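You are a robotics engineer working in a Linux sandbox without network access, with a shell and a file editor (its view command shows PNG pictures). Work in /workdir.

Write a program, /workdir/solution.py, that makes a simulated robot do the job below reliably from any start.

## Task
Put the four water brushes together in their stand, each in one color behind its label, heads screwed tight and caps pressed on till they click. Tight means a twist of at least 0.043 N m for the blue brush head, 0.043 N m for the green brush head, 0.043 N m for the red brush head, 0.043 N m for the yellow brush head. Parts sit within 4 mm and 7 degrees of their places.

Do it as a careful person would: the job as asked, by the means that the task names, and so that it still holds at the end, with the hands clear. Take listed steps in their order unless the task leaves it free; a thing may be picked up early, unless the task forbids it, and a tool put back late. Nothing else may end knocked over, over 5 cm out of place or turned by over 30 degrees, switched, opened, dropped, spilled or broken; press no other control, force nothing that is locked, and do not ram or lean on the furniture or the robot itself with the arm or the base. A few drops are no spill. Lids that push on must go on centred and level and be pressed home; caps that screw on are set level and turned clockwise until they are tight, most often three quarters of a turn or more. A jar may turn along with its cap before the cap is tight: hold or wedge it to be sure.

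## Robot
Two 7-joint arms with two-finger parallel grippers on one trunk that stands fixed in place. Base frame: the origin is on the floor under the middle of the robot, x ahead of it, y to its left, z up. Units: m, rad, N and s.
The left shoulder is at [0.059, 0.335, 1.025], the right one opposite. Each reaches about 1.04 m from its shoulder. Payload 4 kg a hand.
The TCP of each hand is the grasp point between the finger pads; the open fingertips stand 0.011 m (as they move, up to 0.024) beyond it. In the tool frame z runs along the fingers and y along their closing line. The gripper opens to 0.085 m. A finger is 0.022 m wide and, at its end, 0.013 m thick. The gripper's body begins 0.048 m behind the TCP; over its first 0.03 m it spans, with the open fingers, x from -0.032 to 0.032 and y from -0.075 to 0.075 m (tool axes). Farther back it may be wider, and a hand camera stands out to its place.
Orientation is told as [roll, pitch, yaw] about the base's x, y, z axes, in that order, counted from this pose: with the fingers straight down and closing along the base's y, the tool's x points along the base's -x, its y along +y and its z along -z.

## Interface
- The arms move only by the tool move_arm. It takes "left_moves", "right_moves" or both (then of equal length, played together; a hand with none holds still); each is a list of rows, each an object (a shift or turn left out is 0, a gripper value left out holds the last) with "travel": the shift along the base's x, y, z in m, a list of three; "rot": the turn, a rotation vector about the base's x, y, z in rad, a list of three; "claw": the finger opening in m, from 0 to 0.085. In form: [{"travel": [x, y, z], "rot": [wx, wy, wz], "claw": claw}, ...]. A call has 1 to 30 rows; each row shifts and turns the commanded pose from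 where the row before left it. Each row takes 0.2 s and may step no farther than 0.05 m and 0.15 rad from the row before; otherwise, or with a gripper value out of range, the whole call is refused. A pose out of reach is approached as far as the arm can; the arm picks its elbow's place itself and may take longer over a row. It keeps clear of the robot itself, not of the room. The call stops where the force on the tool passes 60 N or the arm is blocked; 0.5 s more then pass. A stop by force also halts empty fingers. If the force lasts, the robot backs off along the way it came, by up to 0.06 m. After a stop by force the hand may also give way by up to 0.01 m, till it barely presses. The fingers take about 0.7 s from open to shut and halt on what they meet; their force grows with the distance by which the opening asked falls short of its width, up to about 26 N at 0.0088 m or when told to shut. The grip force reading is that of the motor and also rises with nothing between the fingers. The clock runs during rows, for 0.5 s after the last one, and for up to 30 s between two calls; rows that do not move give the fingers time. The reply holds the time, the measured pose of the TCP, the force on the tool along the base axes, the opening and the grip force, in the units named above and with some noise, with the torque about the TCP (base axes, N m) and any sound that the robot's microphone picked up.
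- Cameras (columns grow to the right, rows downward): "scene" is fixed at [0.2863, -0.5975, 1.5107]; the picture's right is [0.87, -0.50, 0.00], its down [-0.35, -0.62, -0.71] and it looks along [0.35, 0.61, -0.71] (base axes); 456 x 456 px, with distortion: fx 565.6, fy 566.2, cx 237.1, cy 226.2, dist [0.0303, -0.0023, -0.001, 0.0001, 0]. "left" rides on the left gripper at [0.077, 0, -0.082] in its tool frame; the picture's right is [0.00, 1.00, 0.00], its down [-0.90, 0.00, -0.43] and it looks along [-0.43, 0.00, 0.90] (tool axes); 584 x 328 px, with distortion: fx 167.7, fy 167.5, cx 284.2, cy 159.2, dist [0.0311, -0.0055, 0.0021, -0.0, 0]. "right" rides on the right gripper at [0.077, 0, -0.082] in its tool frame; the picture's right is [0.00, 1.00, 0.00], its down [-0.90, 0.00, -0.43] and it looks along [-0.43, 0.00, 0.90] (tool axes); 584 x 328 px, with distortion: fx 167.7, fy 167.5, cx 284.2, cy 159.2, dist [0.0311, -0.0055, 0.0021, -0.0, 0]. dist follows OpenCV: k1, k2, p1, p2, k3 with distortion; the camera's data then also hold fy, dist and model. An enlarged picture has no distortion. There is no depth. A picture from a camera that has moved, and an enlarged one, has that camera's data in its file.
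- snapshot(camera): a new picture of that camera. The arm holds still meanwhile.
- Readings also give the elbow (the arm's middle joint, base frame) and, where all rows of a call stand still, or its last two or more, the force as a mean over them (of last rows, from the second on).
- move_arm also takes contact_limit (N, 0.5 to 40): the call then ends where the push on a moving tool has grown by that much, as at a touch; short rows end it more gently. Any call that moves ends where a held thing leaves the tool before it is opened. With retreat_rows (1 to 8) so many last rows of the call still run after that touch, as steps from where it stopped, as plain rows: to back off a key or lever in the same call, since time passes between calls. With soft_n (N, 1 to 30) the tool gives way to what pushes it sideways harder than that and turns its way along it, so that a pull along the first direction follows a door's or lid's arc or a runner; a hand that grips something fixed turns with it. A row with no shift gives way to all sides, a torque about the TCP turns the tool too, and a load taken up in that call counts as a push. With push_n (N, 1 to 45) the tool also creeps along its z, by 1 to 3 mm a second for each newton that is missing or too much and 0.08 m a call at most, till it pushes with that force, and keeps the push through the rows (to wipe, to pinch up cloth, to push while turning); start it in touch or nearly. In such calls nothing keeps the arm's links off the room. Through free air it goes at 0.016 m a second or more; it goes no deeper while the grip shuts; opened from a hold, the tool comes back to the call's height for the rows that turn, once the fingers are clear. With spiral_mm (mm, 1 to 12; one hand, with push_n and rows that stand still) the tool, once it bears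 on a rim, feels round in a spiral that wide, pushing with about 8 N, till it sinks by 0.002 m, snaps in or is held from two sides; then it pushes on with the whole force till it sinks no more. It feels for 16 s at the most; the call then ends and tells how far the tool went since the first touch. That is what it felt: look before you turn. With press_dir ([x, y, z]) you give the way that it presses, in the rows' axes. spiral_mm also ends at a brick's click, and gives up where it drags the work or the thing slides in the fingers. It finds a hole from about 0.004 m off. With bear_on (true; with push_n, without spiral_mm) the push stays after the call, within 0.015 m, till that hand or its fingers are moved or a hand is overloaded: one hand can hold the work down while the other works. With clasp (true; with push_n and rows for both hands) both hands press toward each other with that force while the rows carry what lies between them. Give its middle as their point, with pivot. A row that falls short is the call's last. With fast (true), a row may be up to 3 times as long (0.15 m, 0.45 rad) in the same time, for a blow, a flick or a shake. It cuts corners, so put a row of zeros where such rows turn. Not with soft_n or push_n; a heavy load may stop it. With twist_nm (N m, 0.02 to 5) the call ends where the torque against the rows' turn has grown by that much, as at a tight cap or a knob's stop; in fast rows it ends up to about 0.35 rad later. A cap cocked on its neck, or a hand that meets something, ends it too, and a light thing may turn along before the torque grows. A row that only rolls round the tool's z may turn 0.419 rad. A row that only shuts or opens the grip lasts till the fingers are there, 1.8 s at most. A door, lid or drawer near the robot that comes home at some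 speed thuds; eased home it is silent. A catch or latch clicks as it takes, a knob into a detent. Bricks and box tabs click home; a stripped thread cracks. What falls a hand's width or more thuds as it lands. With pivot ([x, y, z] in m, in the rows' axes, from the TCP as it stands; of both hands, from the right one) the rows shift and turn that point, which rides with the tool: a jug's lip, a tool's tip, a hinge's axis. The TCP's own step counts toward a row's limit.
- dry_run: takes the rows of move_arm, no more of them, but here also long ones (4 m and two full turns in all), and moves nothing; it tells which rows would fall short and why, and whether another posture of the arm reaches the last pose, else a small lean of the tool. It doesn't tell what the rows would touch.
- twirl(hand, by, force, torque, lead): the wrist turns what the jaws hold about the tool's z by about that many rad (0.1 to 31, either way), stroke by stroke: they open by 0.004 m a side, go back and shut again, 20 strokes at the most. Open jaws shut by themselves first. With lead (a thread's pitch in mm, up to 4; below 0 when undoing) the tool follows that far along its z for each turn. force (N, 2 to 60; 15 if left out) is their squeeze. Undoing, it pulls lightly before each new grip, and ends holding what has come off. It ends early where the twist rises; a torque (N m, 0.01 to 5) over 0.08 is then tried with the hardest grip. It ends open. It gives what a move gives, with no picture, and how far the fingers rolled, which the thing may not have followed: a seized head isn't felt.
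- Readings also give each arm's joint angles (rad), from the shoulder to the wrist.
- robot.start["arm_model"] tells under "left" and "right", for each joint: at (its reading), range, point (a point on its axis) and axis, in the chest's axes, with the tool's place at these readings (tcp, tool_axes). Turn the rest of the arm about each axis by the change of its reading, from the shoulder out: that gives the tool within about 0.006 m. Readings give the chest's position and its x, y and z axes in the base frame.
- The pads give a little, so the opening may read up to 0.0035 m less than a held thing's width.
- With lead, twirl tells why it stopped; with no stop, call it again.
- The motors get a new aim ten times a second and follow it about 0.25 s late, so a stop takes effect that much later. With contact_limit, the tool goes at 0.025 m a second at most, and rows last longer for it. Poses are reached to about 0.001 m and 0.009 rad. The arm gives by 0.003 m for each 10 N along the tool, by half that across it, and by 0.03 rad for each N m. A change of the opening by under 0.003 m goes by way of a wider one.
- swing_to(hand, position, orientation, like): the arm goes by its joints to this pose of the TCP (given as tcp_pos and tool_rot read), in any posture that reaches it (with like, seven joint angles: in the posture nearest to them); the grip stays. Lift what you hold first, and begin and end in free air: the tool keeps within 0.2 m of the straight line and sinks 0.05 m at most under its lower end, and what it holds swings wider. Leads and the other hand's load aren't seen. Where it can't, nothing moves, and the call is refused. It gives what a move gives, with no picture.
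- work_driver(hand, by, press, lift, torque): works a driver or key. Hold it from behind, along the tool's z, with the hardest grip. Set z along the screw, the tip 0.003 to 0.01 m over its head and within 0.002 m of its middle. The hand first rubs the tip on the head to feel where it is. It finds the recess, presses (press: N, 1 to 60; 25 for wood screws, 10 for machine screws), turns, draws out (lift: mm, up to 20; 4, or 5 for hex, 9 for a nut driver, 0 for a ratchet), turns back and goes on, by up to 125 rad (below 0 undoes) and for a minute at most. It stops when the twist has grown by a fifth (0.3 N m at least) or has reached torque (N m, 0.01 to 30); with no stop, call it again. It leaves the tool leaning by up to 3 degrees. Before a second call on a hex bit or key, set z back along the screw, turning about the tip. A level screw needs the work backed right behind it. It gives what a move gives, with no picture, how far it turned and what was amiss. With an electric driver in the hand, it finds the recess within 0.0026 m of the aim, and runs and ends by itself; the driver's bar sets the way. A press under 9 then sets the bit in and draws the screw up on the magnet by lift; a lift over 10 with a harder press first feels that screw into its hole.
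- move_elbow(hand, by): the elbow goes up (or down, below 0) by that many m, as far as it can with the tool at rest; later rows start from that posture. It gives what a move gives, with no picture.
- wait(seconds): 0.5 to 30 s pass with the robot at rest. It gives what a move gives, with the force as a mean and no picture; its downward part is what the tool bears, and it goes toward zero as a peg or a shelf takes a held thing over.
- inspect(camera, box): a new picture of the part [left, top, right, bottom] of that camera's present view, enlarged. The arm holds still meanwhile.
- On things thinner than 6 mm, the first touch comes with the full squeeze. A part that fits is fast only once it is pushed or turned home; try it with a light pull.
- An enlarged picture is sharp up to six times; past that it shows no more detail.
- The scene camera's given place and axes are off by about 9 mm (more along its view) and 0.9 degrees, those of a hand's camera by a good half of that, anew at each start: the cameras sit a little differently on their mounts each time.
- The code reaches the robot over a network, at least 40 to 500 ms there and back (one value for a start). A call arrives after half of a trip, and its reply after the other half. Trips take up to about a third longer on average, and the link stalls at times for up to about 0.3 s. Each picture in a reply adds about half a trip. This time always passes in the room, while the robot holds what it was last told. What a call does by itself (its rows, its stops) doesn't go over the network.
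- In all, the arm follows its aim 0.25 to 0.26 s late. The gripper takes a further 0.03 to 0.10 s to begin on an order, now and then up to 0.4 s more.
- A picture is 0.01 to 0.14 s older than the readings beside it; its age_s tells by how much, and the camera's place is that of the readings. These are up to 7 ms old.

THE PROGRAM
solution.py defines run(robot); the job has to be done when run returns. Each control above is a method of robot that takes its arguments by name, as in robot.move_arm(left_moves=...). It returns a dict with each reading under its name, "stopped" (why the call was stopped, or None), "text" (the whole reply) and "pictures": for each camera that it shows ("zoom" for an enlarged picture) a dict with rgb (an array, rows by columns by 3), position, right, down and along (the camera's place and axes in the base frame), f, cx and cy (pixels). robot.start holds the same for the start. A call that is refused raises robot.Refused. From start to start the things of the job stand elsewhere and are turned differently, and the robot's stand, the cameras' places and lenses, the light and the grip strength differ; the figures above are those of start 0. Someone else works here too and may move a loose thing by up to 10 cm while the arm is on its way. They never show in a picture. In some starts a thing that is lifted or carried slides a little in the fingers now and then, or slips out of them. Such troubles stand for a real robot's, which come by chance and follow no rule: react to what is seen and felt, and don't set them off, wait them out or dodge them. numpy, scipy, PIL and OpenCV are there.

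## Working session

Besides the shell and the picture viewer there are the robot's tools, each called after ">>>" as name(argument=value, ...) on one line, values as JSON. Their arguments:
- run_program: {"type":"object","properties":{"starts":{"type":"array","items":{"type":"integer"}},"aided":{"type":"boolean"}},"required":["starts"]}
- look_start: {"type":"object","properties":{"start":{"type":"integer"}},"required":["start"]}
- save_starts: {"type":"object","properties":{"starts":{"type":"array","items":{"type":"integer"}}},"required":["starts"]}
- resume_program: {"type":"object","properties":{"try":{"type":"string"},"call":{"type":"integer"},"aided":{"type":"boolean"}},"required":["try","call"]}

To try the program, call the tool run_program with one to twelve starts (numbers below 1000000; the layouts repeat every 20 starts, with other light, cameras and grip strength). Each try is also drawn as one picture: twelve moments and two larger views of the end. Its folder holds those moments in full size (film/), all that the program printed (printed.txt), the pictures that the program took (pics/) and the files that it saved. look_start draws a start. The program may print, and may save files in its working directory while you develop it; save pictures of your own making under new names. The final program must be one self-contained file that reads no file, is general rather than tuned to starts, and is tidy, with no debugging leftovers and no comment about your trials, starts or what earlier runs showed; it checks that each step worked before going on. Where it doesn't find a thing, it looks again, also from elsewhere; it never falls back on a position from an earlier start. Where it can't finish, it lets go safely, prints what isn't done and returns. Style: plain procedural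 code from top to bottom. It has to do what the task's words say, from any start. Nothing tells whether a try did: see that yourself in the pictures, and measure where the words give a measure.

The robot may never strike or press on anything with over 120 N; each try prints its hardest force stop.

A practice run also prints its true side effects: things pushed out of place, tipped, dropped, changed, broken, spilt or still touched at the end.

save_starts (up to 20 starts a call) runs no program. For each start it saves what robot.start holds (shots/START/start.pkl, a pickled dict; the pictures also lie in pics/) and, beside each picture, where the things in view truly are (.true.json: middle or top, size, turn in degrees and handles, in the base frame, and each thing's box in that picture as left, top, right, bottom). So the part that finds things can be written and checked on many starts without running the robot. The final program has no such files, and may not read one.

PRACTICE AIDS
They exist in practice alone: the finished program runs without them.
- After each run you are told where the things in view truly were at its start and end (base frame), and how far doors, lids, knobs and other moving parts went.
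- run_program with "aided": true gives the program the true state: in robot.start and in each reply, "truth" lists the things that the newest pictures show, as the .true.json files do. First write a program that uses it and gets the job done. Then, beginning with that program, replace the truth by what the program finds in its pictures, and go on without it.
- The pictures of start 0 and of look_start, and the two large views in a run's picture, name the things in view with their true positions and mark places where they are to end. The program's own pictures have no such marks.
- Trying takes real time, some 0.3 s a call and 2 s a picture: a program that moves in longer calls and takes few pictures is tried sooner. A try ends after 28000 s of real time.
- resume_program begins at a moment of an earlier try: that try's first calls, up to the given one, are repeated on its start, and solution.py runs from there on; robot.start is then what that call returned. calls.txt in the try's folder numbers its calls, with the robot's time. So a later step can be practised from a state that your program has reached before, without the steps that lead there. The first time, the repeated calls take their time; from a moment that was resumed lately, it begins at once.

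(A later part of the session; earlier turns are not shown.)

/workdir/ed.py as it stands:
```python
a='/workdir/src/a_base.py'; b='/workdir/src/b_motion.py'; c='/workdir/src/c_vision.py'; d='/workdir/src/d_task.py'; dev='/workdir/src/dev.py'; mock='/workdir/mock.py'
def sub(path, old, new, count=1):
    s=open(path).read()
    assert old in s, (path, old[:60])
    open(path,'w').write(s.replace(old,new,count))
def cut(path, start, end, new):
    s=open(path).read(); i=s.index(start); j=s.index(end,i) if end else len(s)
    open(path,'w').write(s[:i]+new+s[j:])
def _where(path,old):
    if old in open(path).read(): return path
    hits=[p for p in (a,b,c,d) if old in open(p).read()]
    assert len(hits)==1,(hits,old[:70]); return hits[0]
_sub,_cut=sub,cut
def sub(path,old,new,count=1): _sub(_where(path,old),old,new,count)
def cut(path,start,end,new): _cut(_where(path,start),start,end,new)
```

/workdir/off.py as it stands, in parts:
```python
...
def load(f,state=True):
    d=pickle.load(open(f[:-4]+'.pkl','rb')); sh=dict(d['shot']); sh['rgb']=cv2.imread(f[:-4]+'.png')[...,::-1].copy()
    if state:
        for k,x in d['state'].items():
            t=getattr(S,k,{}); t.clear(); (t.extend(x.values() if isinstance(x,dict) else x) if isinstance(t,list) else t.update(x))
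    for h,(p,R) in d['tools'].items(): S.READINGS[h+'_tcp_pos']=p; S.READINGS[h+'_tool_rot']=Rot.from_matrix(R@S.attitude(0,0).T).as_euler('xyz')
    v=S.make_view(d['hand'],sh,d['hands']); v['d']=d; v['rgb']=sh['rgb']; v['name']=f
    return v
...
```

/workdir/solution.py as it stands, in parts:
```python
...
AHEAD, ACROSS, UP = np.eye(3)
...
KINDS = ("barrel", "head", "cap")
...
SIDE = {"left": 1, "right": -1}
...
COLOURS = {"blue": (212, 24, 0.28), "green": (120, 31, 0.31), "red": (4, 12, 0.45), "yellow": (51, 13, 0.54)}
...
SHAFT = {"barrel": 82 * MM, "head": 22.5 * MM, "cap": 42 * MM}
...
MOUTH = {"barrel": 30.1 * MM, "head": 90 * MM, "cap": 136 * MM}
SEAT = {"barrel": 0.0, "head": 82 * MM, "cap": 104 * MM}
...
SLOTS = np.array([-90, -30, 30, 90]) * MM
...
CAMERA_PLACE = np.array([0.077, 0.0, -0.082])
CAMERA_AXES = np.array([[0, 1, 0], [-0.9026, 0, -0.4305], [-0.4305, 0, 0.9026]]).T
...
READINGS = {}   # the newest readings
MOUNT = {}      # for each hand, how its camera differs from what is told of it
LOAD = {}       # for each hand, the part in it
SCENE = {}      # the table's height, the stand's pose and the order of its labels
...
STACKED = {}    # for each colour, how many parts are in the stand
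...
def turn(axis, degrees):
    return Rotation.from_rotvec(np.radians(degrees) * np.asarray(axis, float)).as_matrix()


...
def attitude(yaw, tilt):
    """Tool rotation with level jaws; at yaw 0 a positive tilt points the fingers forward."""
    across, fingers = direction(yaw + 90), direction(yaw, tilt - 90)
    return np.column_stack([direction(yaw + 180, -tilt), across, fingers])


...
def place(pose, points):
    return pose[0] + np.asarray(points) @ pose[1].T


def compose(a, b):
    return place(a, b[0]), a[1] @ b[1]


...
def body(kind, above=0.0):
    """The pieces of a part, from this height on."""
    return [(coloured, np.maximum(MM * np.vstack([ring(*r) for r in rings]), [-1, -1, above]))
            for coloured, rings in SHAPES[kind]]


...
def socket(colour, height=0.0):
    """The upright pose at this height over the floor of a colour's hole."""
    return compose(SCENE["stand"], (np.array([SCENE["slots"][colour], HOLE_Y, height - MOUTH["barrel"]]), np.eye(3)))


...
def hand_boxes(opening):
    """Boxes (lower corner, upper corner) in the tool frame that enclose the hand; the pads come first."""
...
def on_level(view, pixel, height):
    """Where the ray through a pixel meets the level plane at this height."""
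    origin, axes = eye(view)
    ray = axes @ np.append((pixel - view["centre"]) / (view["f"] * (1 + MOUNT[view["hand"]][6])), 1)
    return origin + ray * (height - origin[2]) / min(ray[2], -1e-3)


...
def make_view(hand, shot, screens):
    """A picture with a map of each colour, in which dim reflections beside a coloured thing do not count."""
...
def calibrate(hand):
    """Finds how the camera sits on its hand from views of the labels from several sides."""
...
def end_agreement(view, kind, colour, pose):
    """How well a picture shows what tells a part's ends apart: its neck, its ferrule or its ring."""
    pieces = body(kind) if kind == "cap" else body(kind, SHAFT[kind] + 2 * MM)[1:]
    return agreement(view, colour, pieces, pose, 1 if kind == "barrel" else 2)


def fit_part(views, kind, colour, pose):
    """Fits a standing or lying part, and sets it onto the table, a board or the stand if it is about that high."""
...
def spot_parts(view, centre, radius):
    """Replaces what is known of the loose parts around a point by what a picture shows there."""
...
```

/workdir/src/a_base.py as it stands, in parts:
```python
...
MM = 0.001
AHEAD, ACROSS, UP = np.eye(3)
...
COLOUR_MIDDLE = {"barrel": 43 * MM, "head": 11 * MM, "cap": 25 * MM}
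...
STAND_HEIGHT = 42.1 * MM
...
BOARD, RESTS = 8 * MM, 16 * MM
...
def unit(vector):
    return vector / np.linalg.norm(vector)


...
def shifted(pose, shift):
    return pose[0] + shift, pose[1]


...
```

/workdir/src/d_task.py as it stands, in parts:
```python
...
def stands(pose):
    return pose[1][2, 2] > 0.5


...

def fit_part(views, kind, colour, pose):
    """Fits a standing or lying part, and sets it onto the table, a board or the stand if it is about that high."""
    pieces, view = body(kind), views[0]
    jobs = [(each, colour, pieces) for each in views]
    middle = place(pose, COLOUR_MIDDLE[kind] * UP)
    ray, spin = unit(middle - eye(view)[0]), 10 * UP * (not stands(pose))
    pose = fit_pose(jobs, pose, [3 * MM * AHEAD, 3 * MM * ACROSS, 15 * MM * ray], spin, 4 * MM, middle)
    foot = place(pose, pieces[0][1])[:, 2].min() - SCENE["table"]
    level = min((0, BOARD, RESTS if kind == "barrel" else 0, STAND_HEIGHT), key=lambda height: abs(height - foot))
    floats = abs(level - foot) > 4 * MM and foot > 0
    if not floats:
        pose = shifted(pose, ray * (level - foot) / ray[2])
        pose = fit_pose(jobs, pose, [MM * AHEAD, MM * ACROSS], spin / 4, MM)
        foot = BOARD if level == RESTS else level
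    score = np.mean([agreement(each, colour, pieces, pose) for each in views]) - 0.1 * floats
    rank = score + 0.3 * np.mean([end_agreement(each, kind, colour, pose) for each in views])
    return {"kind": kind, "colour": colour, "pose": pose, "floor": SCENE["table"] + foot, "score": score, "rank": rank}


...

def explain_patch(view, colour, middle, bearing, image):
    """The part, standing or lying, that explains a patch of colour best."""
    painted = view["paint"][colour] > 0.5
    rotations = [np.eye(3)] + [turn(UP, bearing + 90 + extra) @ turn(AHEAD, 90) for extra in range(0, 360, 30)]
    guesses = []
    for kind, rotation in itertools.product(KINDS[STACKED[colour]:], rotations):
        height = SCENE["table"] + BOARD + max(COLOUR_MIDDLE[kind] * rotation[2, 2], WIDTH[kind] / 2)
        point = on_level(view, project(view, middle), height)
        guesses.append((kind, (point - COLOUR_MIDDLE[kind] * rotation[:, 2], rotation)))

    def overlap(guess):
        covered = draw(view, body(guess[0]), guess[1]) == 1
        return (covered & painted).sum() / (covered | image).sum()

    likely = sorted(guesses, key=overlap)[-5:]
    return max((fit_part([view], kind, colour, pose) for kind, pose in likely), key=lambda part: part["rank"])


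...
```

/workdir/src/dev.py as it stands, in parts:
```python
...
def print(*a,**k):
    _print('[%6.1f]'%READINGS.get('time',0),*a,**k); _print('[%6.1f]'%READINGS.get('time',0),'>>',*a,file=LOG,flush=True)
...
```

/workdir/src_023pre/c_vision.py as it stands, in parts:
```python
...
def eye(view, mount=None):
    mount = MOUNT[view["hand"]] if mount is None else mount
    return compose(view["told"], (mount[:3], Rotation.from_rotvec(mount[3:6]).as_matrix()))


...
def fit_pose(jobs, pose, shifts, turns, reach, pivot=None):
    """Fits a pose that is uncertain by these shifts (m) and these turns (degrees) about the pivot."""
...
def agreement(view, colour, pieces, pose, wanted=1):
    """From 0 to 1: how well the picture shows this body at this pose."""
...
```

>>> run_program(starts=[170,171,172,173,174,175,176,177,178,179], aided=false)

```text
start 170: the program ran to its end; ended at 2167 s after 1192 calls; force stops 0; side effects: none; picture: runs/026_start170/film.png
truly, at the start (base frame, m): water brush stand middle [0.594, -0.013, 0.781], turned -88.0 degrees; blue brush barrel middle [0.603, 0.246, 0.782], turned 3.0 degrees; green brush barrel middle [0.495, 0.24, 0.782], turned 3.0 degrees; red brush barrel middle [0.651, 0.359, 0.782], turned 3.0 degrees; yellow brush barrel middle [0.544, 0.353, 0.782], turned 3.0 degrees; blue brush head middle [0.528, -0.27, 0.792], turned -90.0 degrees; blue brush cap middle [0.633, -0.381, 0.789], turned -96.0 degrees; green brush head middle [0.528, -0.39, 0.793], turned -90.0 degrees; green brush cap middle [0.618, -0.27, 0.789], turned -90.0 degrees; red brush head middle [0.528, -0.21, 0.795], turned -90.0 degrees; red brush cap middle [0.617, -0.344, 0.789], turned -130.0 degrees; yellow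 brush head middle [0.528, -0.33, 0.794], turned -90.0 degrees; yellow brush cap middle [0.618, -0.21, 0.789], turned -90.0 degrees; brush barrel board middle [0.574, 0.294, 0.768], turned -87.0 degrees; water brush leaflet middle [0.822, 0.0, 0.895], turned -90.0 degrees; brush head board middle [0.578, -0.3, 0.771], turned -90.0 degrees
truly, at the end (base frame, m): water brush stand middle [0.595, -0.013, 0.781], turned -88.0 degrees; blue brush barrel middle [0.6, 0.077, 0.817], turned -90.0 degrees; green brush barrel middle [0.602, 0.017, 0.817], turned -91.0 degrees; red brush barrel middle [0.604, -0.042, 0.817], turned 90.0 degrees; yellow brush barrel middle [0.606, -0.103, 0.817], turned 90.0 degrees; blue brush head middle [0.631, 0.059, 0.81], turned 110.0 degrees; blue brush cap middle [0.633, -0.381, 0.789], turned -96.0 degrees; green brush head middle [0.602, 0.017, 0.88], turned 78.0 degrees; green brush cap middle [0.602, 0.017, 0.897], turned 81.0 degrees; red brush head middle [0.604, -0.042, 0.881], turned 91.0 degrees; red brush cap middle [0.604, -0.042, 0.897], turned 131.0 degrees; yellow brush head middle [0.606, -0.103, 0.881], turned 40.0 degrees; yellow brush cap middle [0.606, -0.103, 0.897], turned 70.0 degrees; brush barrel board middle [0.574, 0.294, 0.768], turned -87.0 degrees; brush head board middle [0.578, -0.299, 0.771], turned -90.0 degrees; empty half pan middle [0.795, -0.485, 0.767], turned -108.0 degrees
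truly, parts that move: watercolour set lid turns from 0 (shut) to 184 (open) degrees: -0 at the start, -0 to -0 on the way, -0 at the end
green barrel: it left the fingers
blue barrel: it does not go home
blue barrel: it does not go home
blue barrel: it does not go home
blue barrel: it does not go home
blue barrel: it does not go home
blue head: it did not go into its place
blue head: it does not get tight
blue head: it left the fingers
blue head: the part under it is missing
blue barrel: it does not look home
blue barrel: it does not look home
blue barrel: it does not go home
blue barrel: it does not look home
blue barrel: it does not look home
blue barrel: it does not look home
blue barrel: it does not go home
blue barrel: it does not look home
blue barrel: it does not go home
blue barrel: it does not go home
Not done: blue barrel, blue head, blue cap

start 171: the program ran to its end; ended at 1575 s after 868 calls; force stops 0; side effects: none; picture: runs/026_start171/film.png
truly, at the start (base frame, m): water brush stand middle [0.683, -0.002, 0.781], turned -103.0 degrees; blue brush barrel middle [0.688, 0.257, 0.782], turned 0.0 degrees; green brush barrel middle [0.58, 0.257, 0.782], turned 0.0 degrees; red brush barrel middle [0.741, 0.368, 0.782], turned 0.0 degrees; yellow brush barrel middle [0.633, 0.367, 0.782], turned 0.0 degrees; blue brush head middle [0.628, -0.27, 0.792], turned -90.0 degrees; blue brush cap middle [0.718, -0.39, 0.789], turned -90.0 degrees; green brush head middle [0.628, -0.39, 0.793], turned -90.0 degrees; green brush cap middle [0.677, -0.251, 0.775], turned 65.0 degrees; red brush head middle [0.61, -0.212, 0.795], turned -21.0 degrees; red brush cap middle [0.718, -0.33, 0.789], turned -90.0 degrees; yellow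 brush head middle [0.628, -0.33, 0.794], turned -90.0 degrees; yellow brush cap middle [0.715, -0.229, 0.789], turned -73.0 degrees; brush head board middle [0.678, -0.3, 0.771], turned -90.0 degrees; brush barrel board middle [0.661, 0.306, 0.768], turned -90.0 degrees
truly, at the end (base frame, m): water brush stand middle [0.683, -0.002, 0.781], turned -104.0 degrees; blue brush barrel middle [0.712, 0.084, 0.817], turned 74.0 degrees; green brush barrel middle [0.698, 0.026, 0.817], turned 73.0 degrees; red brush barrel middle [0.684, -0.033, 0.817], turned 74.0 degrees; yellow brush barrel middle [0.67, -0.091, 0.817], turned 75.0 degrees; blue brush head middle [0.712, 0.084, 0.878], turned 86.0 degrees; blue brush cap middle [0.712, 0.084, 0.897], turned -14.0 degrees; green brush head middle [0.698, 0.026, 0.88], turned -116.0 degrees; green brush cap middle [0.698, 0.026, 0.897], turned 31.0 degrees; red brush head middle [0.684, -0.033, 0.881], turned -77.0 degrees; red brush cap middle [0.684, -0.033, 0.897], turned 6.0 degrees; yellow brush head middle [0.67, -0.091, 0.881], turned -174.0 degrees; yellow brush cap middle [0.67, -0.091, 0.897], turned 85.0 degrees; brush barrel board middle [0.661, 0.306, 0.768], turned -90.0 degrees; brush head board middle [0.678, -0.3, 0.771], turned -90.0 degrees
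truly, parts that move: watercolour set lid turns from 0 (shut) to 184 (open) degrees: -0 at the start, -0 to -0 on the way, -0 at the end
All four brushes are together.

start 172: the program ran to its end; ended at 1449 s after 747 calls; force stops 0; side effects: none; picture: runs/026_start172/film.png
truly, at the start (base frame, m): water brush stand middle [0.56, -0.045, 0.781], turned -98.0 degrees; blue brush barrel middle [0.6, 0.214, 0.782], turned -3.0 degrees; green brush barrel middle [0.492, 0.22, 0.782], turned -3.0 degrees; red brush barrel middle [0.66, 0.321, 0.782], turned -3.0 degrees; yellow brush barrel middle [0.552, 0.327, 0.782], turned -3.0 degrees; blue brush head middle [0.538, -0.32, 0.792], turned 148.0 degrees; blue brush cap middle [0.613, -0.434, 0.789], turned -89.0 degrees; green brush head middle [0.523, -0.436, 0.793], turned -89.0 degrees; green brush cap middle [0.611, -0.314, 0.789], turned -89.0 degrees; red brush head middle [0.519, -0.256, 0.795], turned -89.0 degrees; red brush cap middle [0.612, -0.374, 0.789], turned -89.0 degrees; yellow brush head middle [0.522, -0.376, 0.794], turned -89.0 degrees; yellow brush cap middle [0.626, -0.247, 0.789], turned -143.0 degrees; brush barrel board middle [0.576, 0.264, 0.768], turned -93.0 degrees; brush head board middle [0.571, -0.345, 0.771], turned -89.0 degrees
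truly, at the end (base frame, m): water brush stand middle [0.56, -0.046, 0.781], turned -98.0 degrees; blue brush barrel middle [0.581, 0.042, 0.817], turned 80.0 degrees; green brush barrel middle [0.572, -0.017, 0.817], turned 79.0 degrees; red brush barrel middle [0.564, -0.077, 0.817], turned 79.0 degrees; yellow brush barrel middle [0.555, -0.136, 0.817], turned 79.0 degrees; blue brush head middle [0.581, 0.042, 0.878], turned -33.0 degrees; blue brush cap middle [0.581, 0.042, 0.897], turned 74.0 degrees; green brush head middle [0.572, -0.017, 0.88], turned 130.0 degrees; green brush cap middle [0.572, -0.017, 0.897], turned -166.0 degrees; red brush head middle [0.564, -0.077, 0.881], turned -49.0 degrees; red brush cap middle [0.564, -0.077, 0.897], turned 173.0 degrees; yellow brush head middle [0.555, -0.136, 0.881], turned 61.0 degrees; yellow brush cap middle [0.556, -0.136, 0.897], turned 29.0 degrees; brush head board middle [0.572, -0.345, 0.771], turned -89.0 degrees; brush barrel board middle [0.576, 0.264, 0.768], turned -93.0 degrees; empty half pan middle [0.795, -0.535, 0.767], turned -108.0 degrees
truly, parts that move: watercolour set lid turns from 0 (shut) to 184 (open) degrees: -0 at the start, -0 to -0 on the way, -0 at the end
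All four brushes are together.

start 173: the program ran to its end; ended at 1662 s after 903 calls; force stops 0; side effects: none; picture: runs/026_start173/film.png
truly, at the start (base frame, m): water brush stand middle [0.567, 0.002, 0.781], turned -89.0 degrees; blue brush barrel middle [0.563, 0.271, 0.782], turned 1.0 degrees; green brush barrel middle [0.455, 0.268, 0.782], turned 1.0 degrees; red brush barrel middle [0.615, 0.382, 0.782], turned 1.0 degrees; yellow brush barrel middle [0.507, 0.38, 0.782], turned 1.0 degrees; blue brush head middle [0.463, -0.31, 0.792], turned 101.0 degrees; blue brush cap middle [0.565, -0.42, 0.789], turned -92.0 degrees; green brush head middle [0.475, -0.417, 0.793], turned -92.0 degrees; green brush cap middle [0.568, -0.3, 0.789], turned -92.0 degrees; red brush head middle [0.48, -0.237, 0.795], turned -92.0 degrees; red brush cap middle [0.563, -0.344, 0.789], turned 11.0 degrees; yellow brush head middle [0.477, -0.357, 0.794], turned -92.0 degrees; yellow brush cap middle [0.57, -0.24, 0.789], turned -92.0 degrees; brush head board middle [0.527, -0.329, 0.771], turned -92.0 degrees; brush barrel board middle [0.535, 0.319, 0.768], turned -89.0 degrees; water brush leaflet middle [0.772, 0.0, 0.895], turned -90.0 degrees
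truly, at the end (base frame, m): water brush stand middle [0.567, 0.002, 0.781], turned -89.0 degrees; blue brush barrel middle [0.575, 0.092, 0.817], turned 88.0 degrees; green brush barrel middle [0.575, 0.032, 0.817], turned 88.0 degrees; red brush barrel middle [0.576, -0.028, 0.817], turned 88.0 degrees; yellow brush barrel middle [0.576, -0.088, 0.817], turned 88.0 degrees; blue brush head middle [0.575, 0.092, 0.878], turned -61.0 degrees; blue brush cap middle [0.575, 0.092, 0.897], turned -160.0 degrees; green brush head middle [0.575, 0.032, 0.88], turned 34.0 degrees; green brush cap middle [0.575, 0.032, 0.897], turned -171.0 degrees; red brush head middle [0.576, -0.028, 0.881], turned 107.0 degrees; red brush cap middle [0.576, -0.028, 0.897], turned -49.0 degrees; yellow brush head middle [0.576, -0.088, 0.881], turned -154.0 degrees; yellow brush cap middle [0.576, -0.088, 0.897], turned 15.0 degrees; brush head board middle [0.527, -0.329, 0.771], turned -91.0 degrees; brush barrel board middle [0.535, 0.319, 0.768], turned -89.0 degrees; empty half pan middle [0.745, -0.485, 0.767], turned -108.0 degrees
truly, parts that move: watercolour set lid turns from 0 (shut) to 184 (open) degrees: -0 at the start, -0 to -0 on the way, -0 at the end
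blue head: the fingers did not get hold of it
green head: it left the fingers
green head: it needs another grip to be turned
yellow head: it left the fingers
yellow cap: it left the fingers
All four brushes are together.

start 174: the program ran to its end; ended at 1376 s after 773 calls; force stops 0; side effects: none; picture: runs/026_start174/film.png
truly, at the start (base frame, m): water brush stand middle [0.564, 0.009, 0.781], turned -91.0 degrees; blue brush barrel middle [0.609, 0.272, 0.782], turned -1.0 degrees; green brush barrel middle [0.501, 0.273, 0.782], turned -1.0 degrees; red brush barrel middle [0.664, 0.382, 0.782], turned -1.0 degrees; yellow brush barrel middle [0.556, 0.383, 0.782], turned -1.0 degrees; blue brush head middle [0.53, -0.259, 0.792], turned -91.0 degrees; blue brush cap middle [0.617, -0.381, 0.789], turned -91.0 degrees; green brush head middle [0.527, -0.379, 0.793], turned -91.0 degrees; green brush cap middle [0.62, -0.261, 0.789], turned -91.0 degrees; red brush head middle [0.531, -0.199, 0.795], turned -91.0 degrees; red brush cap middle [0.618, -0.321, 0.789], turned -91.0 degrees; yellow brush head middle [0.516, -0.301, 0.794], turned 84.0 degrees; yellow brush cap middle [0.621, -0.201, 0.789], turned -91.0 degrees; brush head board middle [0.579, -0.29, 0.771], turned -91.0 degrees; brush barrel board middle [0.583, 0.321, 0.768], turned -91.0 degrees
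truly, at the end (base frame, m): water brush stand middle [0.564, 0.009, 0.781], turned -91.0 degrees; blue brush barrel middle [0.574, 0.099, 0.817], turned 86.0 degrees; green brush barrel middle [0.573, 0.038, 0.817], turned 86.0 degrees; red brush barrel middle [0.572, -0.021, 0.817], turned 86.0 degrees; yellow brush barrel middle [0.57, -0.082, 0.817], turned 87.0 degrees; blue brush head middle [0.574, 0.099, 0.878], turned 4.0 degrees; blue brush cap middle [0.574, 0.099, 0.897], turned 37.0 degrees; green brush head middle [0.573, 0.038, 0.88], turned 114.0 degrees; green brush cap middle [0.573, 0.038, 0.897], turned 97.0 degrees; red brush head middle [0.572, -0.021, 0.881], turned 96.0 degrees; red brush cap middle [0.572, -0.021, 0.897], turned -171.0 degrees; yellow brush head middle [0.57, -0.082, 0.881], turned -90.0 degrees; yellow brush cap middle [0.57, -0.082, 0.897], turned 77.0 degrees; brush barrel board middle [0.583, 0.321, 0.768], turned -91.0 degrees; brush head board middle [0.58, -0.29, 0.771], turned -91.0 degrees; empty half pan middle [0.795, -0.485, 0.767], turned -108.0 degrees
truly, parts that move: watercolour set lid turns from 0 (shut) to 184 (open) degrees: -0 at the start, -0 to -0 on the way, -0 at the end
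All four brushes are together.

start 175: the program ran to its end; ended at 1433 s after 877 calls; force stops 0; side effects: none; picture: runs/026_start175/film.png
truly, at the start (base frame, m): water brush stand middle [0.659, -0.004, 0.781], turned -90.0 degrees; blue brush barrel middle [0.651, 0.266, 0.782], turned -4.0 degrees; green brush barrel middle [0.544, 0.274, 0.782], turned -4.0 degrees; red brush barrel middle [0.713, 0.372, 0.782], turned -4.0 degrees; yellow brush barrel middle [0.606, 0.38, 0.782], turned -4.0 degrees; blue brush head middle [0.573, -0.284, 0.792], turned -135.0 degrees; blue brush cap middle [0.663, -0.385, 0.789], turned -89.0 degrees; green brush head middle [0.583, -0.371, 0.793], turned -35.0 degrees; green brush cap middle [0.661, -0.265, 0.789], turned -89.0 degrees; red brush head middle [0.57, -0.207, 0.795], turned -89.0 degrees; red brush cap middle [0.662, -0.325, 0.789], turned -89.0 degrees; yellow brush head middle [0.572, -0.327, 0.794], turned -89.0 degrees; yellow brush cap middle [0.66, -0.205, 0.789], turned -89.0 degrees; brush barrel board middle [0.628, 0.317, 0.768], turned -94.0 degrees; brush head board middle [0.622, -0.296, 0.771], turned -89.0 degrees; water brush leaflet middle [0.872, 0.0, 0.895], turned -90.0 degrees
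truly, at the end (base frame, m): water brush stand middle [0.659, -0.004, 0.781], turned -90.0 degrees; blue brush barrel middle [0.668, 0.086, 0.817], turned 87.0 degrees; green brush barrel middle [0.667, 0.026, 0.817], turned 87.0 degrees; red brush barrel middle [0.667, -0.034, 0.817], turned 87.0 degrees; yellow brush barrel middle [0.667, -0.094, 0.817], turned 87.0 degrees; blue brush head middle [0.668, 0.086, 0.878], turned 43.0 degrees; blue brush cap middle [0.668, 0.086, 0.897], turned 22.0 degrees; green brush head middle [0.667, 0.026, 0.88], turned -69.0 degrees; green brush cap middle [0.667, 0.026, 0.897], turned -59.0 degrees; red brush head middle [0.667, -0.034, 0.881], turned 29.0 degrees; red brush cap middle [0.667, -0.034, 0.897], turned -29.0 degrees; yellow brush head middle [0.667, -0.094, 0.881], turned 78.0 degrees; yellow brush cap middle [0.667, -0.094, 0.897], turned 80.0 degrees; brush barrel board middle [0.628, 0.317, 0.768], turned -94.0 degrees; brush head board middle [0.621, -0.296, 0.771], turned -89.0 degrees
truly, parts that move: watercolour set lid turns from 0 (shut) to 184 (open) degrees: -0 at the start, -0 to -0 on the way, -0 at the end
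blue head: it left the fingers
All four brushes are together.

start 176: the program ran to its end; ended at 1346 s after 776 calls; force stops 0; side effects: none; picture: runs/026_start176/film.png
truly, at the start (base frame, m): water brush stand middle [0.612, -0.057, 0.781], turned -87.0 degrees; blue brush barrel middle [0.599, 0.211, 0.782], turned 0.0 degrees; green brush barrel middle [0.491, 0.211, 0.782], turned 0.0 degrees; red brush barrel middle [0.653, 0.321, 0.782], turned 0.0 degrees; yellow brush barrel middle [0.545, 0.321, 0.782], turned 0.0 degrees; blue brush head middle [0.528, -0.309, 0.792], turned -33.0 degrees; blue brush cap middle [0.618, -0.44, 0.789], turned -90.0 degrees; green brush head middle [0.528, -0.44, 0.793], turned -90.0 degrees; green brush cap middle [0.634, -0.303, 0.789], turned 56.0 degrees; red brush head middle [0.528, -0.26, 0.795], turned -90.0 degrees; red brush cap middle [0.628, -0.386, 0.789], turned -117.0 degrees; yellow brush head middle [0.528, -0.38, 0.794], turned -90.0 degrees; yellow brush cap middle [0.618, -0.26, 0.789], turned -90.0 degrees; brush barrel board middle [0.572, 0.26, 0.768], turned -90.0 degrees; brush head board middle [0.578, -0.35, 0.771], turned -90.0 degrees; water brush leaflet middle [0.822, -0.05, 0.895], turned -90.0 degrees
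truly, at the end (base frame, m): water brush stand middle [0.612, -0.057, 0.781], turned -87.0 degrees; blue brush barrel middle [0.616, 0.033, 0.817], turned 90.0 degrees; green brush barrel middle [0.619, -0.027, 0.817], turned 91.0 degrees; red brush barrel middle [0.621, -0.087, 0.817], turned 90.0 degrees; yellow brush barrel middle [0.624, -0.146, 0.817], turned 90.0 degrees; blue brush head middle [0.616, 0.033, 0.878], turned 25.0 degrees; blue brush cap middle [0.616, 0.033, 0.897], turned -178.0 degrees; green brush head middle [0.619, -0.027, 0.88], turned 131.0 degrees; green brush cap middle [0.619, -0.027, 0.897], turned -32.0 degrees; red brush head middle [0.621, -0.087, 0.881], turned 94.0 degrees; red brush cap middle [0.621, -0.087, 0.897], turned 146.0 degrees; yellow brush head middle [0.624, -0.146, 0.881], turned 53.0 degrees; yellow brush cap middle [0.624, -0.146, 0.897], turned 60.0 degrees; brush head board middle [0.577, -0.349, 0.771], turned -90.0 degrees; brush barrel board middle [0.572, 0.26, 0.768], turned -90.0 degrees; empty half pan middle [0.795, -0.535, 0.767], turned -108.0 degrees
truly, parts that move: watercolour set lid turns from 0 (shut) to 184 (open) degrees: -0 at the start, -0 to -0 on the way, -0 at the end
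All four brushes are together.

start 177: the program ran to its end; ended at 1613 s after 855 calls; force stops 0; side effects: none; picture: runs/026_start177/film.png
truly, at the start (base frame, m): water brush stand middle [0.597, 0.099, 0.781], turned -76.0 degrees; blue brush barrel middle [0.606, 0.358, 0.782], turned -3.0 degrees; green brush barrel middle [0.498, 0.363, 0.782], turned -3.0 degrees; red brush barrel middle [0.665, 0.465, 0.782], turned -3.0 degrees; yellow brush barrel middle [0.557, 0.47, 0.782], turned -3.0 degrees; blue brush head middle [0.528, -0.17, 0.792], turned -90.0 degrees; blue brush cap middle [0.618, -0.29, 0.789], turned -90.0 degrees; green brush head middle [0.528, -0.29, 0.793], turned -90.0 degrees; green brush cap middle [0.6, -0.16, 0.789], turned 51.0 degrees; red brush head middle [0.528, -0.11, 0.795], turned -90.0 degrees; red brush cap middle [0.608, -0.22, 0.789], turned -72.0 degrees; yellow brush head middle [0.528, -0.23, 0.794], turned -90.0 degrees; yellow brush cap middle [0.618, -0.11, 0.789], turned -90.0 degrees; brush head board middle [0.578, -0.2, 0.771], turned -90.0 degrees; brush barrel board middle [0.581, 0.408, 0.768], turned -93.0 degrees; watercolour set lid middle [0.835, -0.275, 0.779], turned to -0.0 degrees (shut 0.0, open 184.0)
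truly, at the end (base frame, m): water brush stand middle [0.539, 0.117, 0.781], turned -75.0 degrees; blue brush barrel middle [0.522, 0.206, 0.817], turned 103.0 degrees; green brush barrel middle [0.539, 0.148, 0.817], turned 103.0 degrees; red brush barrel middle [0.554, 0.09, 0.817], turned 103.0 degrees; yellow brush barrel middle [0.57, 0.032, 0.817], turned 103.0 degrees; blue brush head middle [0.522, 0.206, 0.878], turned -110.0 degrees; blue brush cap middle [0.522, 0.206, 0.897], turned 25.0 degrees; green brush head middle [0.539, 0.148, 0.88], turned 83.0 degrees; green brush cap middle [0.539, 0.148, 0.897], turned 107.0 degrees; red brush head middle [0.554, 0.09, 0.881], turned 64.0 degrees; red brush cap middle [0.554, 0.09, 0.897], turned 113.0 degrees; yellow brush head middle [0.57, 0.032, 0.881], turned 93.0 degrees; yellow brush cap middle [0.57, 0.032, 0.897], turned -96.0 degrees; brush barrel board middle [0.581, 0.408, 0.768], turned -93.0 degrees; brush head board middle [0.578, -0.2, 0.771], turned -90.0 degrees; empty half pan middle [0.795, -0.385, 0.767], turned -108.0 degrees
truly, parts that move: watercolour set lid turns from 0 (shut) to 184 (open) degrees: -0 at the start, -0 to -0 on the way, -0 at the end
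All four brushes are together.

start 178: the program ran to its end; ended at 1568 s after 816 calls; force stops 0; side effects: none; picture: runs/026_start178/film.png
truly, at the start (base frame, m): water brush stand middle [0.559, -0.001, 0.781], turned 111.0 degrees; blue brush barrel middle [0.601, 0.253, 0.782], turned -1.0 degrees; green brush barrel middle [0.493, 0.254, 0.782], turned -1.0 degrees; red brush barrel middle [0.656, 0.362, 0.782], turned -1.0 degrees; yellow brush barrel middle [0.548, 0.364, 0.782], turned -1.0 degrees; blue brush head middle [0.528, -0.27, 0.792], turned -90.0 degrees; blue brush cap middle [0.618, -0.39, 0.789], turned -90.0 degrees; green brush head middle [0.514, -0.388, 0.793], turned -134.0 degrees; green brush cap middle [0.618, -0.27, 0.789], turned -90.0 degrees; red brush head middle [0.528, -0.21, 0.795], turned -90.0 degrees; red brush cap middle [0.602, -0.331, 0.789], turned -3.0 degrees; yellow brush head middle [0.528, -0.33, 0.794], turned -90.0 degrees; yellow brush cap middle [0.608, -0.195, 0.789], turned -66.0 degrees; brush head board middle [0.578, -0.3, 0.771], turned -90.0 degrees; brush barrel board middle [0.574, 0.302, 0.768], turned -91.0 degrees
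truly, at the end (base frame, m): water brush stand middle [0.555, -0.001, 0.781], turned 112.0 degrees; blue brush barrel middle [0.581, -0.088, 0.817], turned 110.0 degrees; green brush barrel middle [0.559, -0.033, 0.817], turned 109.0 degrees; red brush barrel middle [0.537, 0.023, 0.817], turned 109.0 degrees; yellow brush barrel middle [0.514, 0.079, 0.817], turned 110.0 degrees; blue brush head middle [0.581, -0.088, 0.878], turned 51.0 degrees; blue brush cap middle [0.581, -0.088, 0.897], turned 71.0 degrees; green brush head middle [0.559, -0.033, 0.88], turned 154.0 degrees; green brush cap middle [0.559, -0.032, 0.897], turned -58.0 degrees; red brush head middle [0.537, 0.023, 0.881], turned 121.0 degrees; red brush cap middle [0.537, 0.023, 0.897], turned -82.0 degrees; yellow brush head middle [0.514, 0.079, 0.881], turned 177.0 degrees; yellow brush cap middle [0.514, 0.079, 0.897], turned -154.0 degrees; brush barrel board middle [0.574, 0.302, 0.768], turned -91.0 degrees; brush head board middle [0.578, -0.3, 0.771], turned -90.0 degrees; empty half pan middle [0.795, -0.485, 0.767], turned -108.0 degrees
truly, parts that move: watercolour set lid turns from 0 (shut) to 184 (open) degrees: -0 at the start, -0 to -0 on the way, -0 at the end
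All four brushes are together.

start 179: the program ran to its end; ended at 1412 s after 834 calls; force stops 0; side effects: none; picture: runs/026_start179/film.png
truly, at the start (base frame, m): water brush stand middle [0.513, -0.017, 0.781], turned -92.0 degrees; blue brush barrel middle [0.506, 0.233, 0.782], turned -1.0 degrees; green brush barrel middle [0.398, 0.235, 0.782], turned -1.0 degrees; red brush barrel middle [0.561, 0.343, 0.782], turned -1.0 degrees; yellow brush barrel middle [0.453, 0.344, 0.782], turned -1.0 degrees; blue brush head middle [0.407, -0.296, 0.792], turned 44.0 degrees; blue brush cap middle [0.503, -0.42, 0.789], turned -88.0 degrees; green brush head middle [0.431, -0.421, 0.793], turned -84.0 degrees; green brush cap middle [0.508, -0.292, 0.789], turned -84.0 degrees; red brush head middle [0.412, -0.242, 0.795], turned -84.0 degrees; red brush cap middle [0.514, -0.352, 0.789], turned -84.0 degrees; yellow brush head middle [0.425, -0.361, 0.794], turned -84.0 degrees; yellow brush cap middle [0.502, -0.233, 0.789], turned -84.0 degrees; brush head board middle [0.471, -0.326, 0.771], turned -84.0 degrees; brush barrel board middle [0.479, 0.283, 0.768], turned -91.0 degrees; water brush leaflet middle [0.722, 0.0, 0.895], turned -90.0 degrees
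truly, at the end (base frame, m): water brush stand middle [0.513, -0.017, 0.781], turned -92.0 degrees; blue brush barrel middle [0.524, 0.073, 0.817], turned 86.0 degrees; green brush barrel middle [0.522, 0.013, 0.817], turned 86.0 degrees; red brush barrel middle [0.52, -0.047, 0.817], turned -94.0 degrees; yellow brush barrel middle [0.518, -0.107, 0.817], turned 86.0 degrees; blue brush head middle [0.524, 0.073, 0.878], turned 158.0 degrees; blue brush cap middle [0.524, 0.073, 0.897], turned -158.0 degrees; green brush head middle [0.522, 0.013, 0.88], turned -19.0 degrees; green brush cap middle [0.522, 0.013, 0.897], turned -15.0 degrees; red brush head middle [0.52, -0.047, 0.881], turned -38.0 degrees; red brush cap middle [0.52, -0.047, 0.897], turned -25.0 degrees; yellow brush head middle [0.518, -0.107, 0.881], turned -29.0 degrees; yellow brush cap middle [0.518, -0.107, 0.897], turned 74.0 degrees; brush head board middle [0.469, -0.324, 0.771], turned -84.0 degrees; brush barrel board middle [0.478, 0.283, 0.768], turned -91.0 degrees; empty half pan middle [0.695, -0.485, 0.767], turned -108.0 degrees
truly, parts that move: watercolour set lid turns from 0 (shut) to 184 (open) degrees: -0 at the start, -0 to -0 on the way, -0 at the end
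red barrel: it left the fingers
red barrel: it was laid down for a better grip
All four brushes are together.
```

```bash
cd /workdir && python - <<'EOF'
import cv2,glob,numpy as np
f=sorted(glob.glob('runs/026_start170/pics/*_zoom.png'),key=lambda p:int(p.split('/')[-1].split('_')[0]))
print(len(f),[int(p.split('/')[-1].split('_')[0]) for p in f][:70])
def sheet(fs,name,w=365,cols=4):
    rows=[]
    for p in fs:
        im=cv2.imread(p); h=int(w*328/584); im=cv2.resize(im,(w,h),interpolation=cv2.INTER_AREA)
        cv2.putText(im,p.split('/')[-1].split('_')[0],(5,20),0,0.6,(255,255,255),2); rows.append(im)
    while len(rows)%cols: rows.append(np.zeros_like(rows[0]))
    cv2.imwrite(name,np.vstack([np.hstack(rows[i:i+cols]) for i in range(0,len(rows),cols)]))
sheet(f[28:52],'v/a.png')
EOF
```

```text
160 [16, 20, 24, 30, 35, 39, 42, 47, 54, 59, 64, 70, 75, 79, 82, 87, 92, 99, 103, 105, 112, 126, 128, 141, 148, 152, 155, 160, 173, 175, 183, 190, 193, 195, 202, 213, 216, 218, 225, 238, 240, 253, 257, 260, 262, 269, 277, 295, 297, 305, 308, 320, 327, 345, 348, 367, 370, 384, 387, 403, 406, 418, 421, 424, 426, 433, 449, 452, 460, 470]
```

View /workdir/v/a.png

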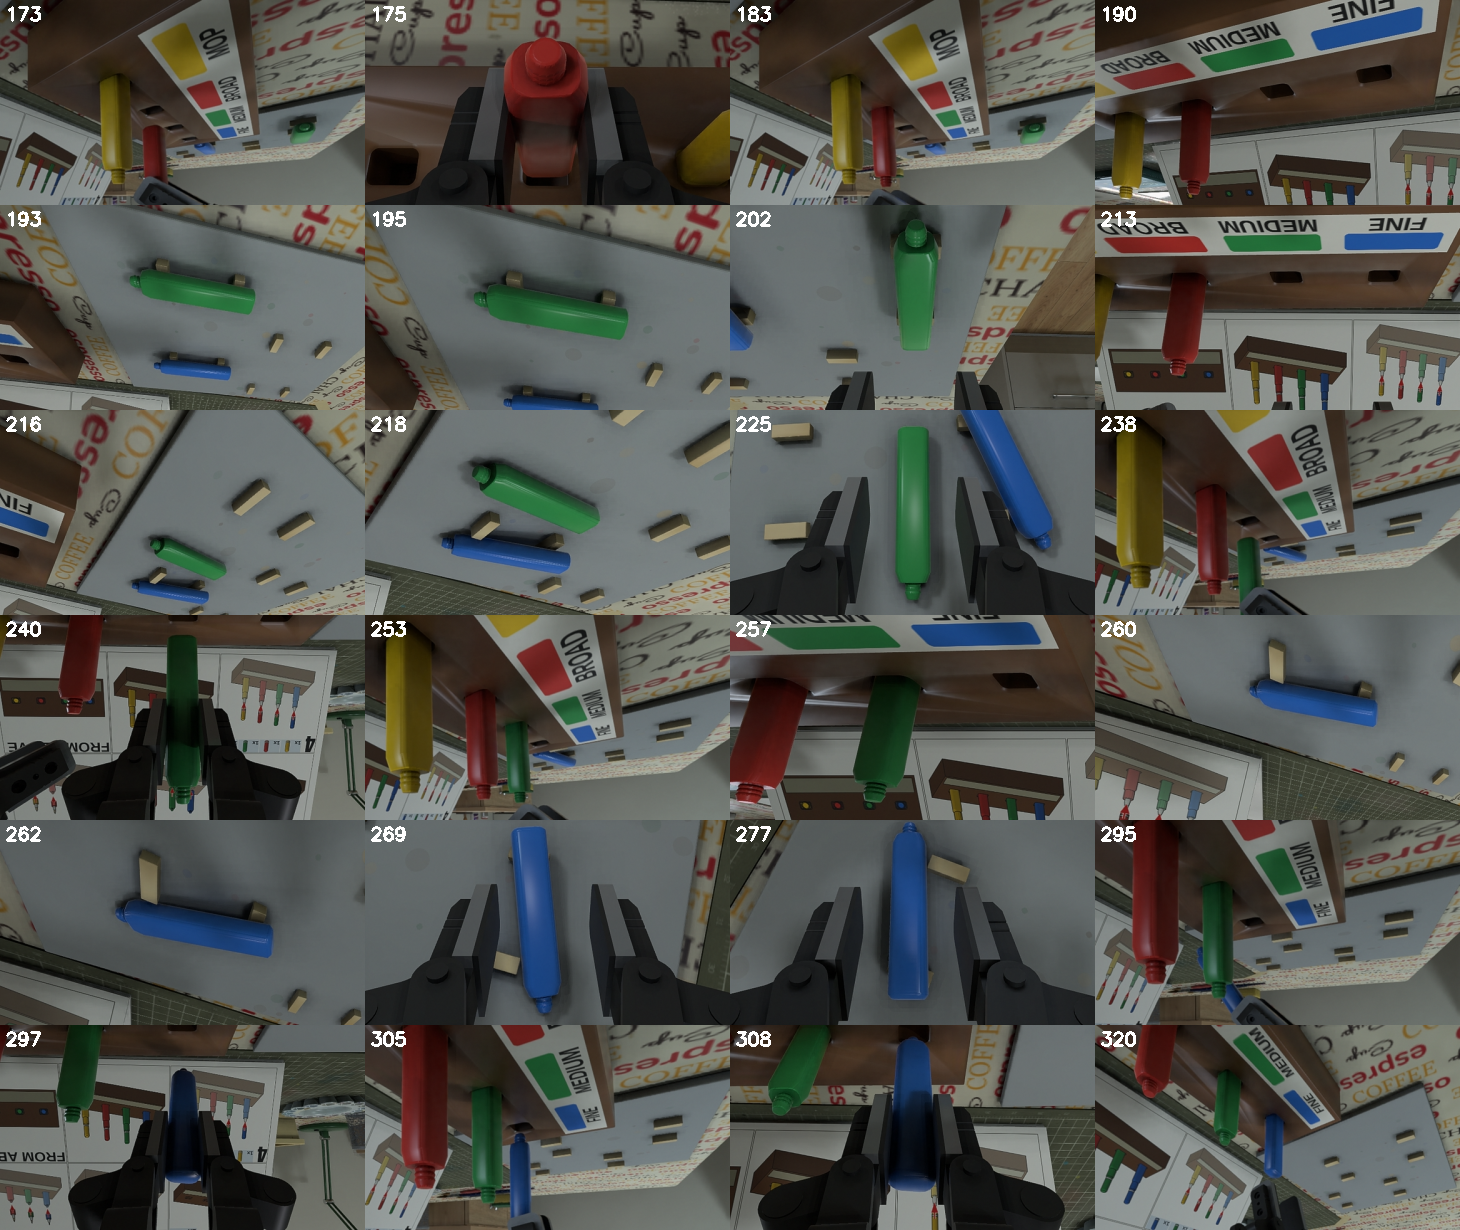

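```bash
cd /workdir && cat off.py && cat runs/026_start170/pics/269_zoom.json && cat > rp.py <<'EOF'
"""views rebuilt from the pictures of a run without dev log"""
import json,cv2,numpy as np,solution as S
from solution import *
def rview(run,n,hand,opening=0.033):
    j=json.load(open(f'runs/{run}/pics/{n:03d}_zoom.json')); j['rgb']=cv2.imread(f'runs/{run}/pics/{n:03d}_zoom.png')[...,::-1].copy()
    axes=Rotation.from_matrix(np.column_stack([j['right'],j['down'],j['along']])).as_matrix()
    R=Rotation.from_matrix(axes@CAMERA_AXES.T).as_matrix(); tool=(np.array(j['position'])-R@CAMERA_PLACE,R)
    READINGS[hand+'_tcp_pos']=tool[0]; READINGS[hand+'_tool_rot']=Rotation.from_matrix(R@attitude(0,0).T).as_euler('xyz')
    hands=[place(tool,list(itertools.product(*box.T))) for box in hand_boxes(opening)[:7]]
    brushes=[place(socket(c,SEAT[k]),1.05*p) for c in COLOURS for k in KINDS[:STACKED[c]] for _,p in body(k,MOUTH[k]*(k=='barrel'))]
    v=make_view(hand,j,(hands,brushes)); v['tool']=tool; v['rgb']=j['rgb']; return v
def setup(run,stand,yaw,cal):
    SCENE.update(table=0.76,stand=(np.array([*stand,0.8021]),turn(UP,yaw)),slots=dict(zip(COLOURS,SLOTS)))
    STACKED.update(dict.fromkeys(COLOURS,0))
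    for h in SIDE: MOUNT[h],LOAD[h]=np.zeros(7),None
    for h,ns in cal.items():
        S.calibration_views=lambda hand:[rview(run,n,hand) for n in ns]
        calibrate(h); print(h,(1000*MOUNT[h]).round(1),SCENE['stand'][0].round(4))
EOF
cat > t5.py <<'EOF'
from rp import *
run='026_start170'
setup(run,(0.594,-0.013),-88,{'left':[20,24,30,35,39,42,47],'right':[59,64,70,75,79,82,87]})
STACKED.update(yellow=1,red=1,green=1)
v=rview(run,262,'left'); a=rview(run,269,'left'); b=rview(run,277,'left')
c=on_level(v,v['centre']*0+[292,164],0.775)
def show(t,p): print(t,'mid',(1000*place(p['pose'],0.045*UP)).round(1),'axis',p['pose'][1][:,2].round(2),'floor %.1f score %.2f rank %.2f'%(1000*(p['floor']-SCENE['table']),p['score'],p['rank']))
part=[p for p in spot_parts(v,c,0.05) if p['colour']=='blue'][0]; show('single',part)
flip=lambda pose:compose(pose,(SHAFT['barrel']*UP,turn(ACROSS,180)))
for name,vs in (('v',[v]),('a',[a]),('b',[b]),('v+a',[v,a]),('v+b',[v,b])):
    for t,pose in (('as is',part['pose']),('flip',flip(part['pose']))):
        p=fit_part(vs,'barrel','blue',pose); show(name+' '+t,p); print('      ends',[round(float(end_agreement(e,'barrel','blue',p['pose'])),2) for e in vs])
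EOF
python t5.py
```

```text
import sys,pickle,glob,numpy as np,cv2,os,copy
sys.path.insert(0,'/workdir')
import solution as S
from scipy.spatial.transform import Rotation as Rot
np.set_printoptions(precision=3,suppress=True,linewidth=220)
def load(f,state=True):
    d=pickle.load(open(f[:-4]+'.pkl','rb')); sh=dict(d['shot']); sh['rgb']=cv2.imread(f[:-4]+'.png')[...,::-1].copy()
    if state:
        for k,x in d['state'].items():
            t=getattr(S,k,{}); t.clear(); (t.extend(x.values() if isinstance(x,dict) else x) if isinstance(t,list) else t.update(x))
    for h,(p,R) in d['tools'].items(): S.READINGS[h+'_tcp_pos']=p; S.READINGS[h+'_tool_rot']=Rot.from_matrix(R@S.attitude(0,0).T).as_euler('xyz')
    v=S.make_view(d['hand'],sh,d['hands']); v['d']=d; v['rgb']=sh['rgb']; v['name']=f
    return v
def overlay(v,items,gamma=.7,scale=1):
    im=(255*(v['rgb']/255.)**gamma).astype(np.uint8); im=cv2.resize(im,None,fx=scale,fy=scale,interpolation=cv2.INTER_CUBIC)
    for pieces,pose,col in items:
        P=[(c,S.place(pose,p)) for c,p in pieces]; px=[S.project(v,p) for _,p in P]; m=S.draw(v,pieces,pose)
        for w in (1,2):
            b,n=S.outline(m,px,w)
            for q in b@np.vstack(px):
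                x,y=((q+.5)*scale-.5).round().astype(int); im[y:y+1,x:x+1]=col
    return im
def save(ims,cols,f='/workdir/v/a.png'):
    H=max(i.shape[0] for i in ims); W=max(i.shape[1] for i in ims); M=np.zeros((H*((len(ims)+cols-1)//cols),W*cols,3),np.uint8)
    for k,i in enumerate(ims): M[k//cols*H:k//cols*H+i.shape[0],k%cols*W:k%cols*W+i.shape[1]]=i
    cv2.imwrite(f,M[...,::-1])
S.ROBOT['left shoulder']=np.array([.0609,.3353,1.025]); S.ROBOT['right shoulder']=np.array([.0583,-.3351,1.025])
for h in S.SIDE: S.READINGS[h+'_width']=.03
{"position": [0.6245, 0.2335, 0.9619], "right": [0.9496, 0.3134, 0.0023], "down": [0.2995, -0.9053, -0.3012], "along": [-0.0923, 0.2867, -0.9536], "f": 565.3, "cx": 292.6, "cy": 37.6, "age_s": 0.047}left [ 0.4  2.2  1.6  0.4  6.3 -2.  -7.7] [ 0.5942 -0.0125  0.8027]
right [ 1.  -0.5 -3.7  0.8 -6.1  4.6 -8.2] [ 0.5942 -0.0134  0.8023]
single mid [619.7 249.1 774.7] axis [ 0.31 -0.95  0.  ] floor 8.0 score 0.75 rank 0.81
v as is mid [619.7 249.1 774.7] axis [ 0.31 -0.95  0.  ] floor 8.0 score 0.74 rank 0.81
      ends [0.22]
v flip mid [617.1 257.  774.7] axis [-0.31  0.95 -0.  ] floor 8.0 score 0.60 rank 0.60
      ends [0.0]
a as is mid [615.3 248.4 782.7] axis [ 0.41 -0.91  0.  ] floor 8.0 score 0.88 rank 0.98
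      ends [0.36]
a flip mid [611.9 256.  782.7] axis [-0.41  0.91 -0.  ] floor 8.0 score 0.81 rank 0.81
      ends [0.0]
b as is mid [615.6 248.2 782.7] axis [ 0.41 -0.91  0.  ] floor 8.0 score 0.84 rank 0.89
      ends [0.18]
b flip mid [615.5 248.6 782.7] axis [-0.4   0.92 -0.  ] floor 8.0 score 0.64 rank 0.71
      ends [0.24]
v+a as is mid [615.3 248.2 782.7] axis [ 0.41 -0.91  0.  ] floor 8.0 score 0.51 rank 0.57
      ends [0.0, 0.4]
v+a flip mid [611.9 256.1 782.7] axis [-0.41  0.91 -0.  ] floor 8.0 score 0.46 rank 0.46
      ends [0.0, 0.0]
v+b as is mid [614.  247.3 782.7] axis [ 0.34 -0.94  0.  ] floor 8.0 score 0.30 rank 0.31
      ends [0.01, 0.0]
v+b flip mid [612.4 255.6 782.7] axis [-0.4   0.92 -0.  ] floor 8.0 score 0.37 rank 0.37
      ends [0.0, 0.0]
```

```bash
cd /workdir && cp -r src src_026 && cat > e.py <<'EOF'
from ed import *
cut(d,'def fit_part(views','def explain_patch','''def rank_of(views, kind, colour, pose):
    """How well the views show a part at this pose, and the same with extra weight on its ends."""
    score = np.mean([agreement(view, colour, body(kind), pose) for view in views])
    return score, score + 0.3 * np.mean([end_agreement(view, kind, colour, pose) for view in views])


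def end_for_end(kind, pose):
    return compose(pose, (SHAFT[kind] * UP, turn(ACROSS, 180)))


def fit_part(views, kind, colour, pose, slope=0):
    """Fits a standing or lying part, and sets it onto the table, a board or the stand if it is about that high.

    A lying part may be propped up at one end by about so many degrees.
    """
    pieces = body(kind)
    jobs = [(view, colour, pieces) for view in views]
    middle = place(pose, COLOUR_MIDDLE[kind] * UP)
    ray = unit(middle - eye(views[0])[0])
    spins = np.array([10 * UP, slope * np.cross(UP, pose[1][:, 2])]) * (not stands(pose))
    pose = fit_pose(jobs, pose, [3 * MM * AHEAD, 3 * MM * ACROSS, 15 * MM * ray], spins, 4 * MM, middle)
    foot = place(pose, pieces[0][1])[:, 2].min() - SCENE["table"]
    level = min((0, BOARD, RESTS if kind == "barrel" else 0, STAND_HEIGHT), key=lambda height: abs(height - foot))
    floats = abs(level - foot) > 4 * MM and foot > 0
    if not floats and not slope:
        pose = shifted(pose, ray * (level - foot) / ray[2])
        pose = fit_pose(jobs, pose, [MM * AHEAD, MM * ACROSS], spins[0] / 4, MM)
    if not floats:
        foot = BOARD if level == RESTS else level
    score, rank = np.subtract(rank_of(views, kind, colour, pose), 0.1 * (floats or slope > 0))
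    return {"kind": kind, "colour": colour, "pose": pose, "floor": SCENE["table"] + foot, "score": score, "rank": rank}


def fit_either_way(views, kind, colour, pose):
    """Fits a part; a lying one is also tried with its ends swapped and with one end propped up."""
    guesses = [(pose, 0)] if stands(pose) else itertools.product((pose, end_for_end(kind, pose)), (0, 6))
    return max((fit_part(views, kind, colour, *guess) for guess in guesses), key=lambda part: part["rank"])


''')
EOF
python e.py && ./build.sh d_task.py && cat >> t5.py <<'EOF'
print()
for name,vs in (('v+a',[v,a]),('v+b',[v,b])):
    for t,pose in (('as is',part['pose']),('flip',flip(part['pose']))):
        p=fit_part(vs,'barrel','blue',pose,6); show(name+' slope '+t,p); print('      ends',[round(float(end_agreement(e,'barrel','blue',p['pose'])),2) for e in vs])
EOF
python t5.py | tail -9
```

```text
v+a slope as is mid [615.4 248.3 780.2] axis [ 0.41 -0.9  -0.13] floor 8.0 score 0.81 rank 1.00
      ends [0.52, 0.71]
v+a slope flip mid [612.1 255.5 781.3] axis [-0.41  0.9   0.14] floor 8.0 score 0.66 rank 0.66
      ends [0.0, 0.0]
v+b slope as is mid [615.5 248.4 780. ] axis [ 0.4  -0.91 -0.13] floor 8.0 score 0.81 rank 0.96
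      ends [0.54, 0.49]
v+b slope flip mid [612.2 255.9 781.1] axis [-0.4   0.91  0.13] floor 8.0 score 0.57 rank 0.57
      ends [0.0, 0.0]
```

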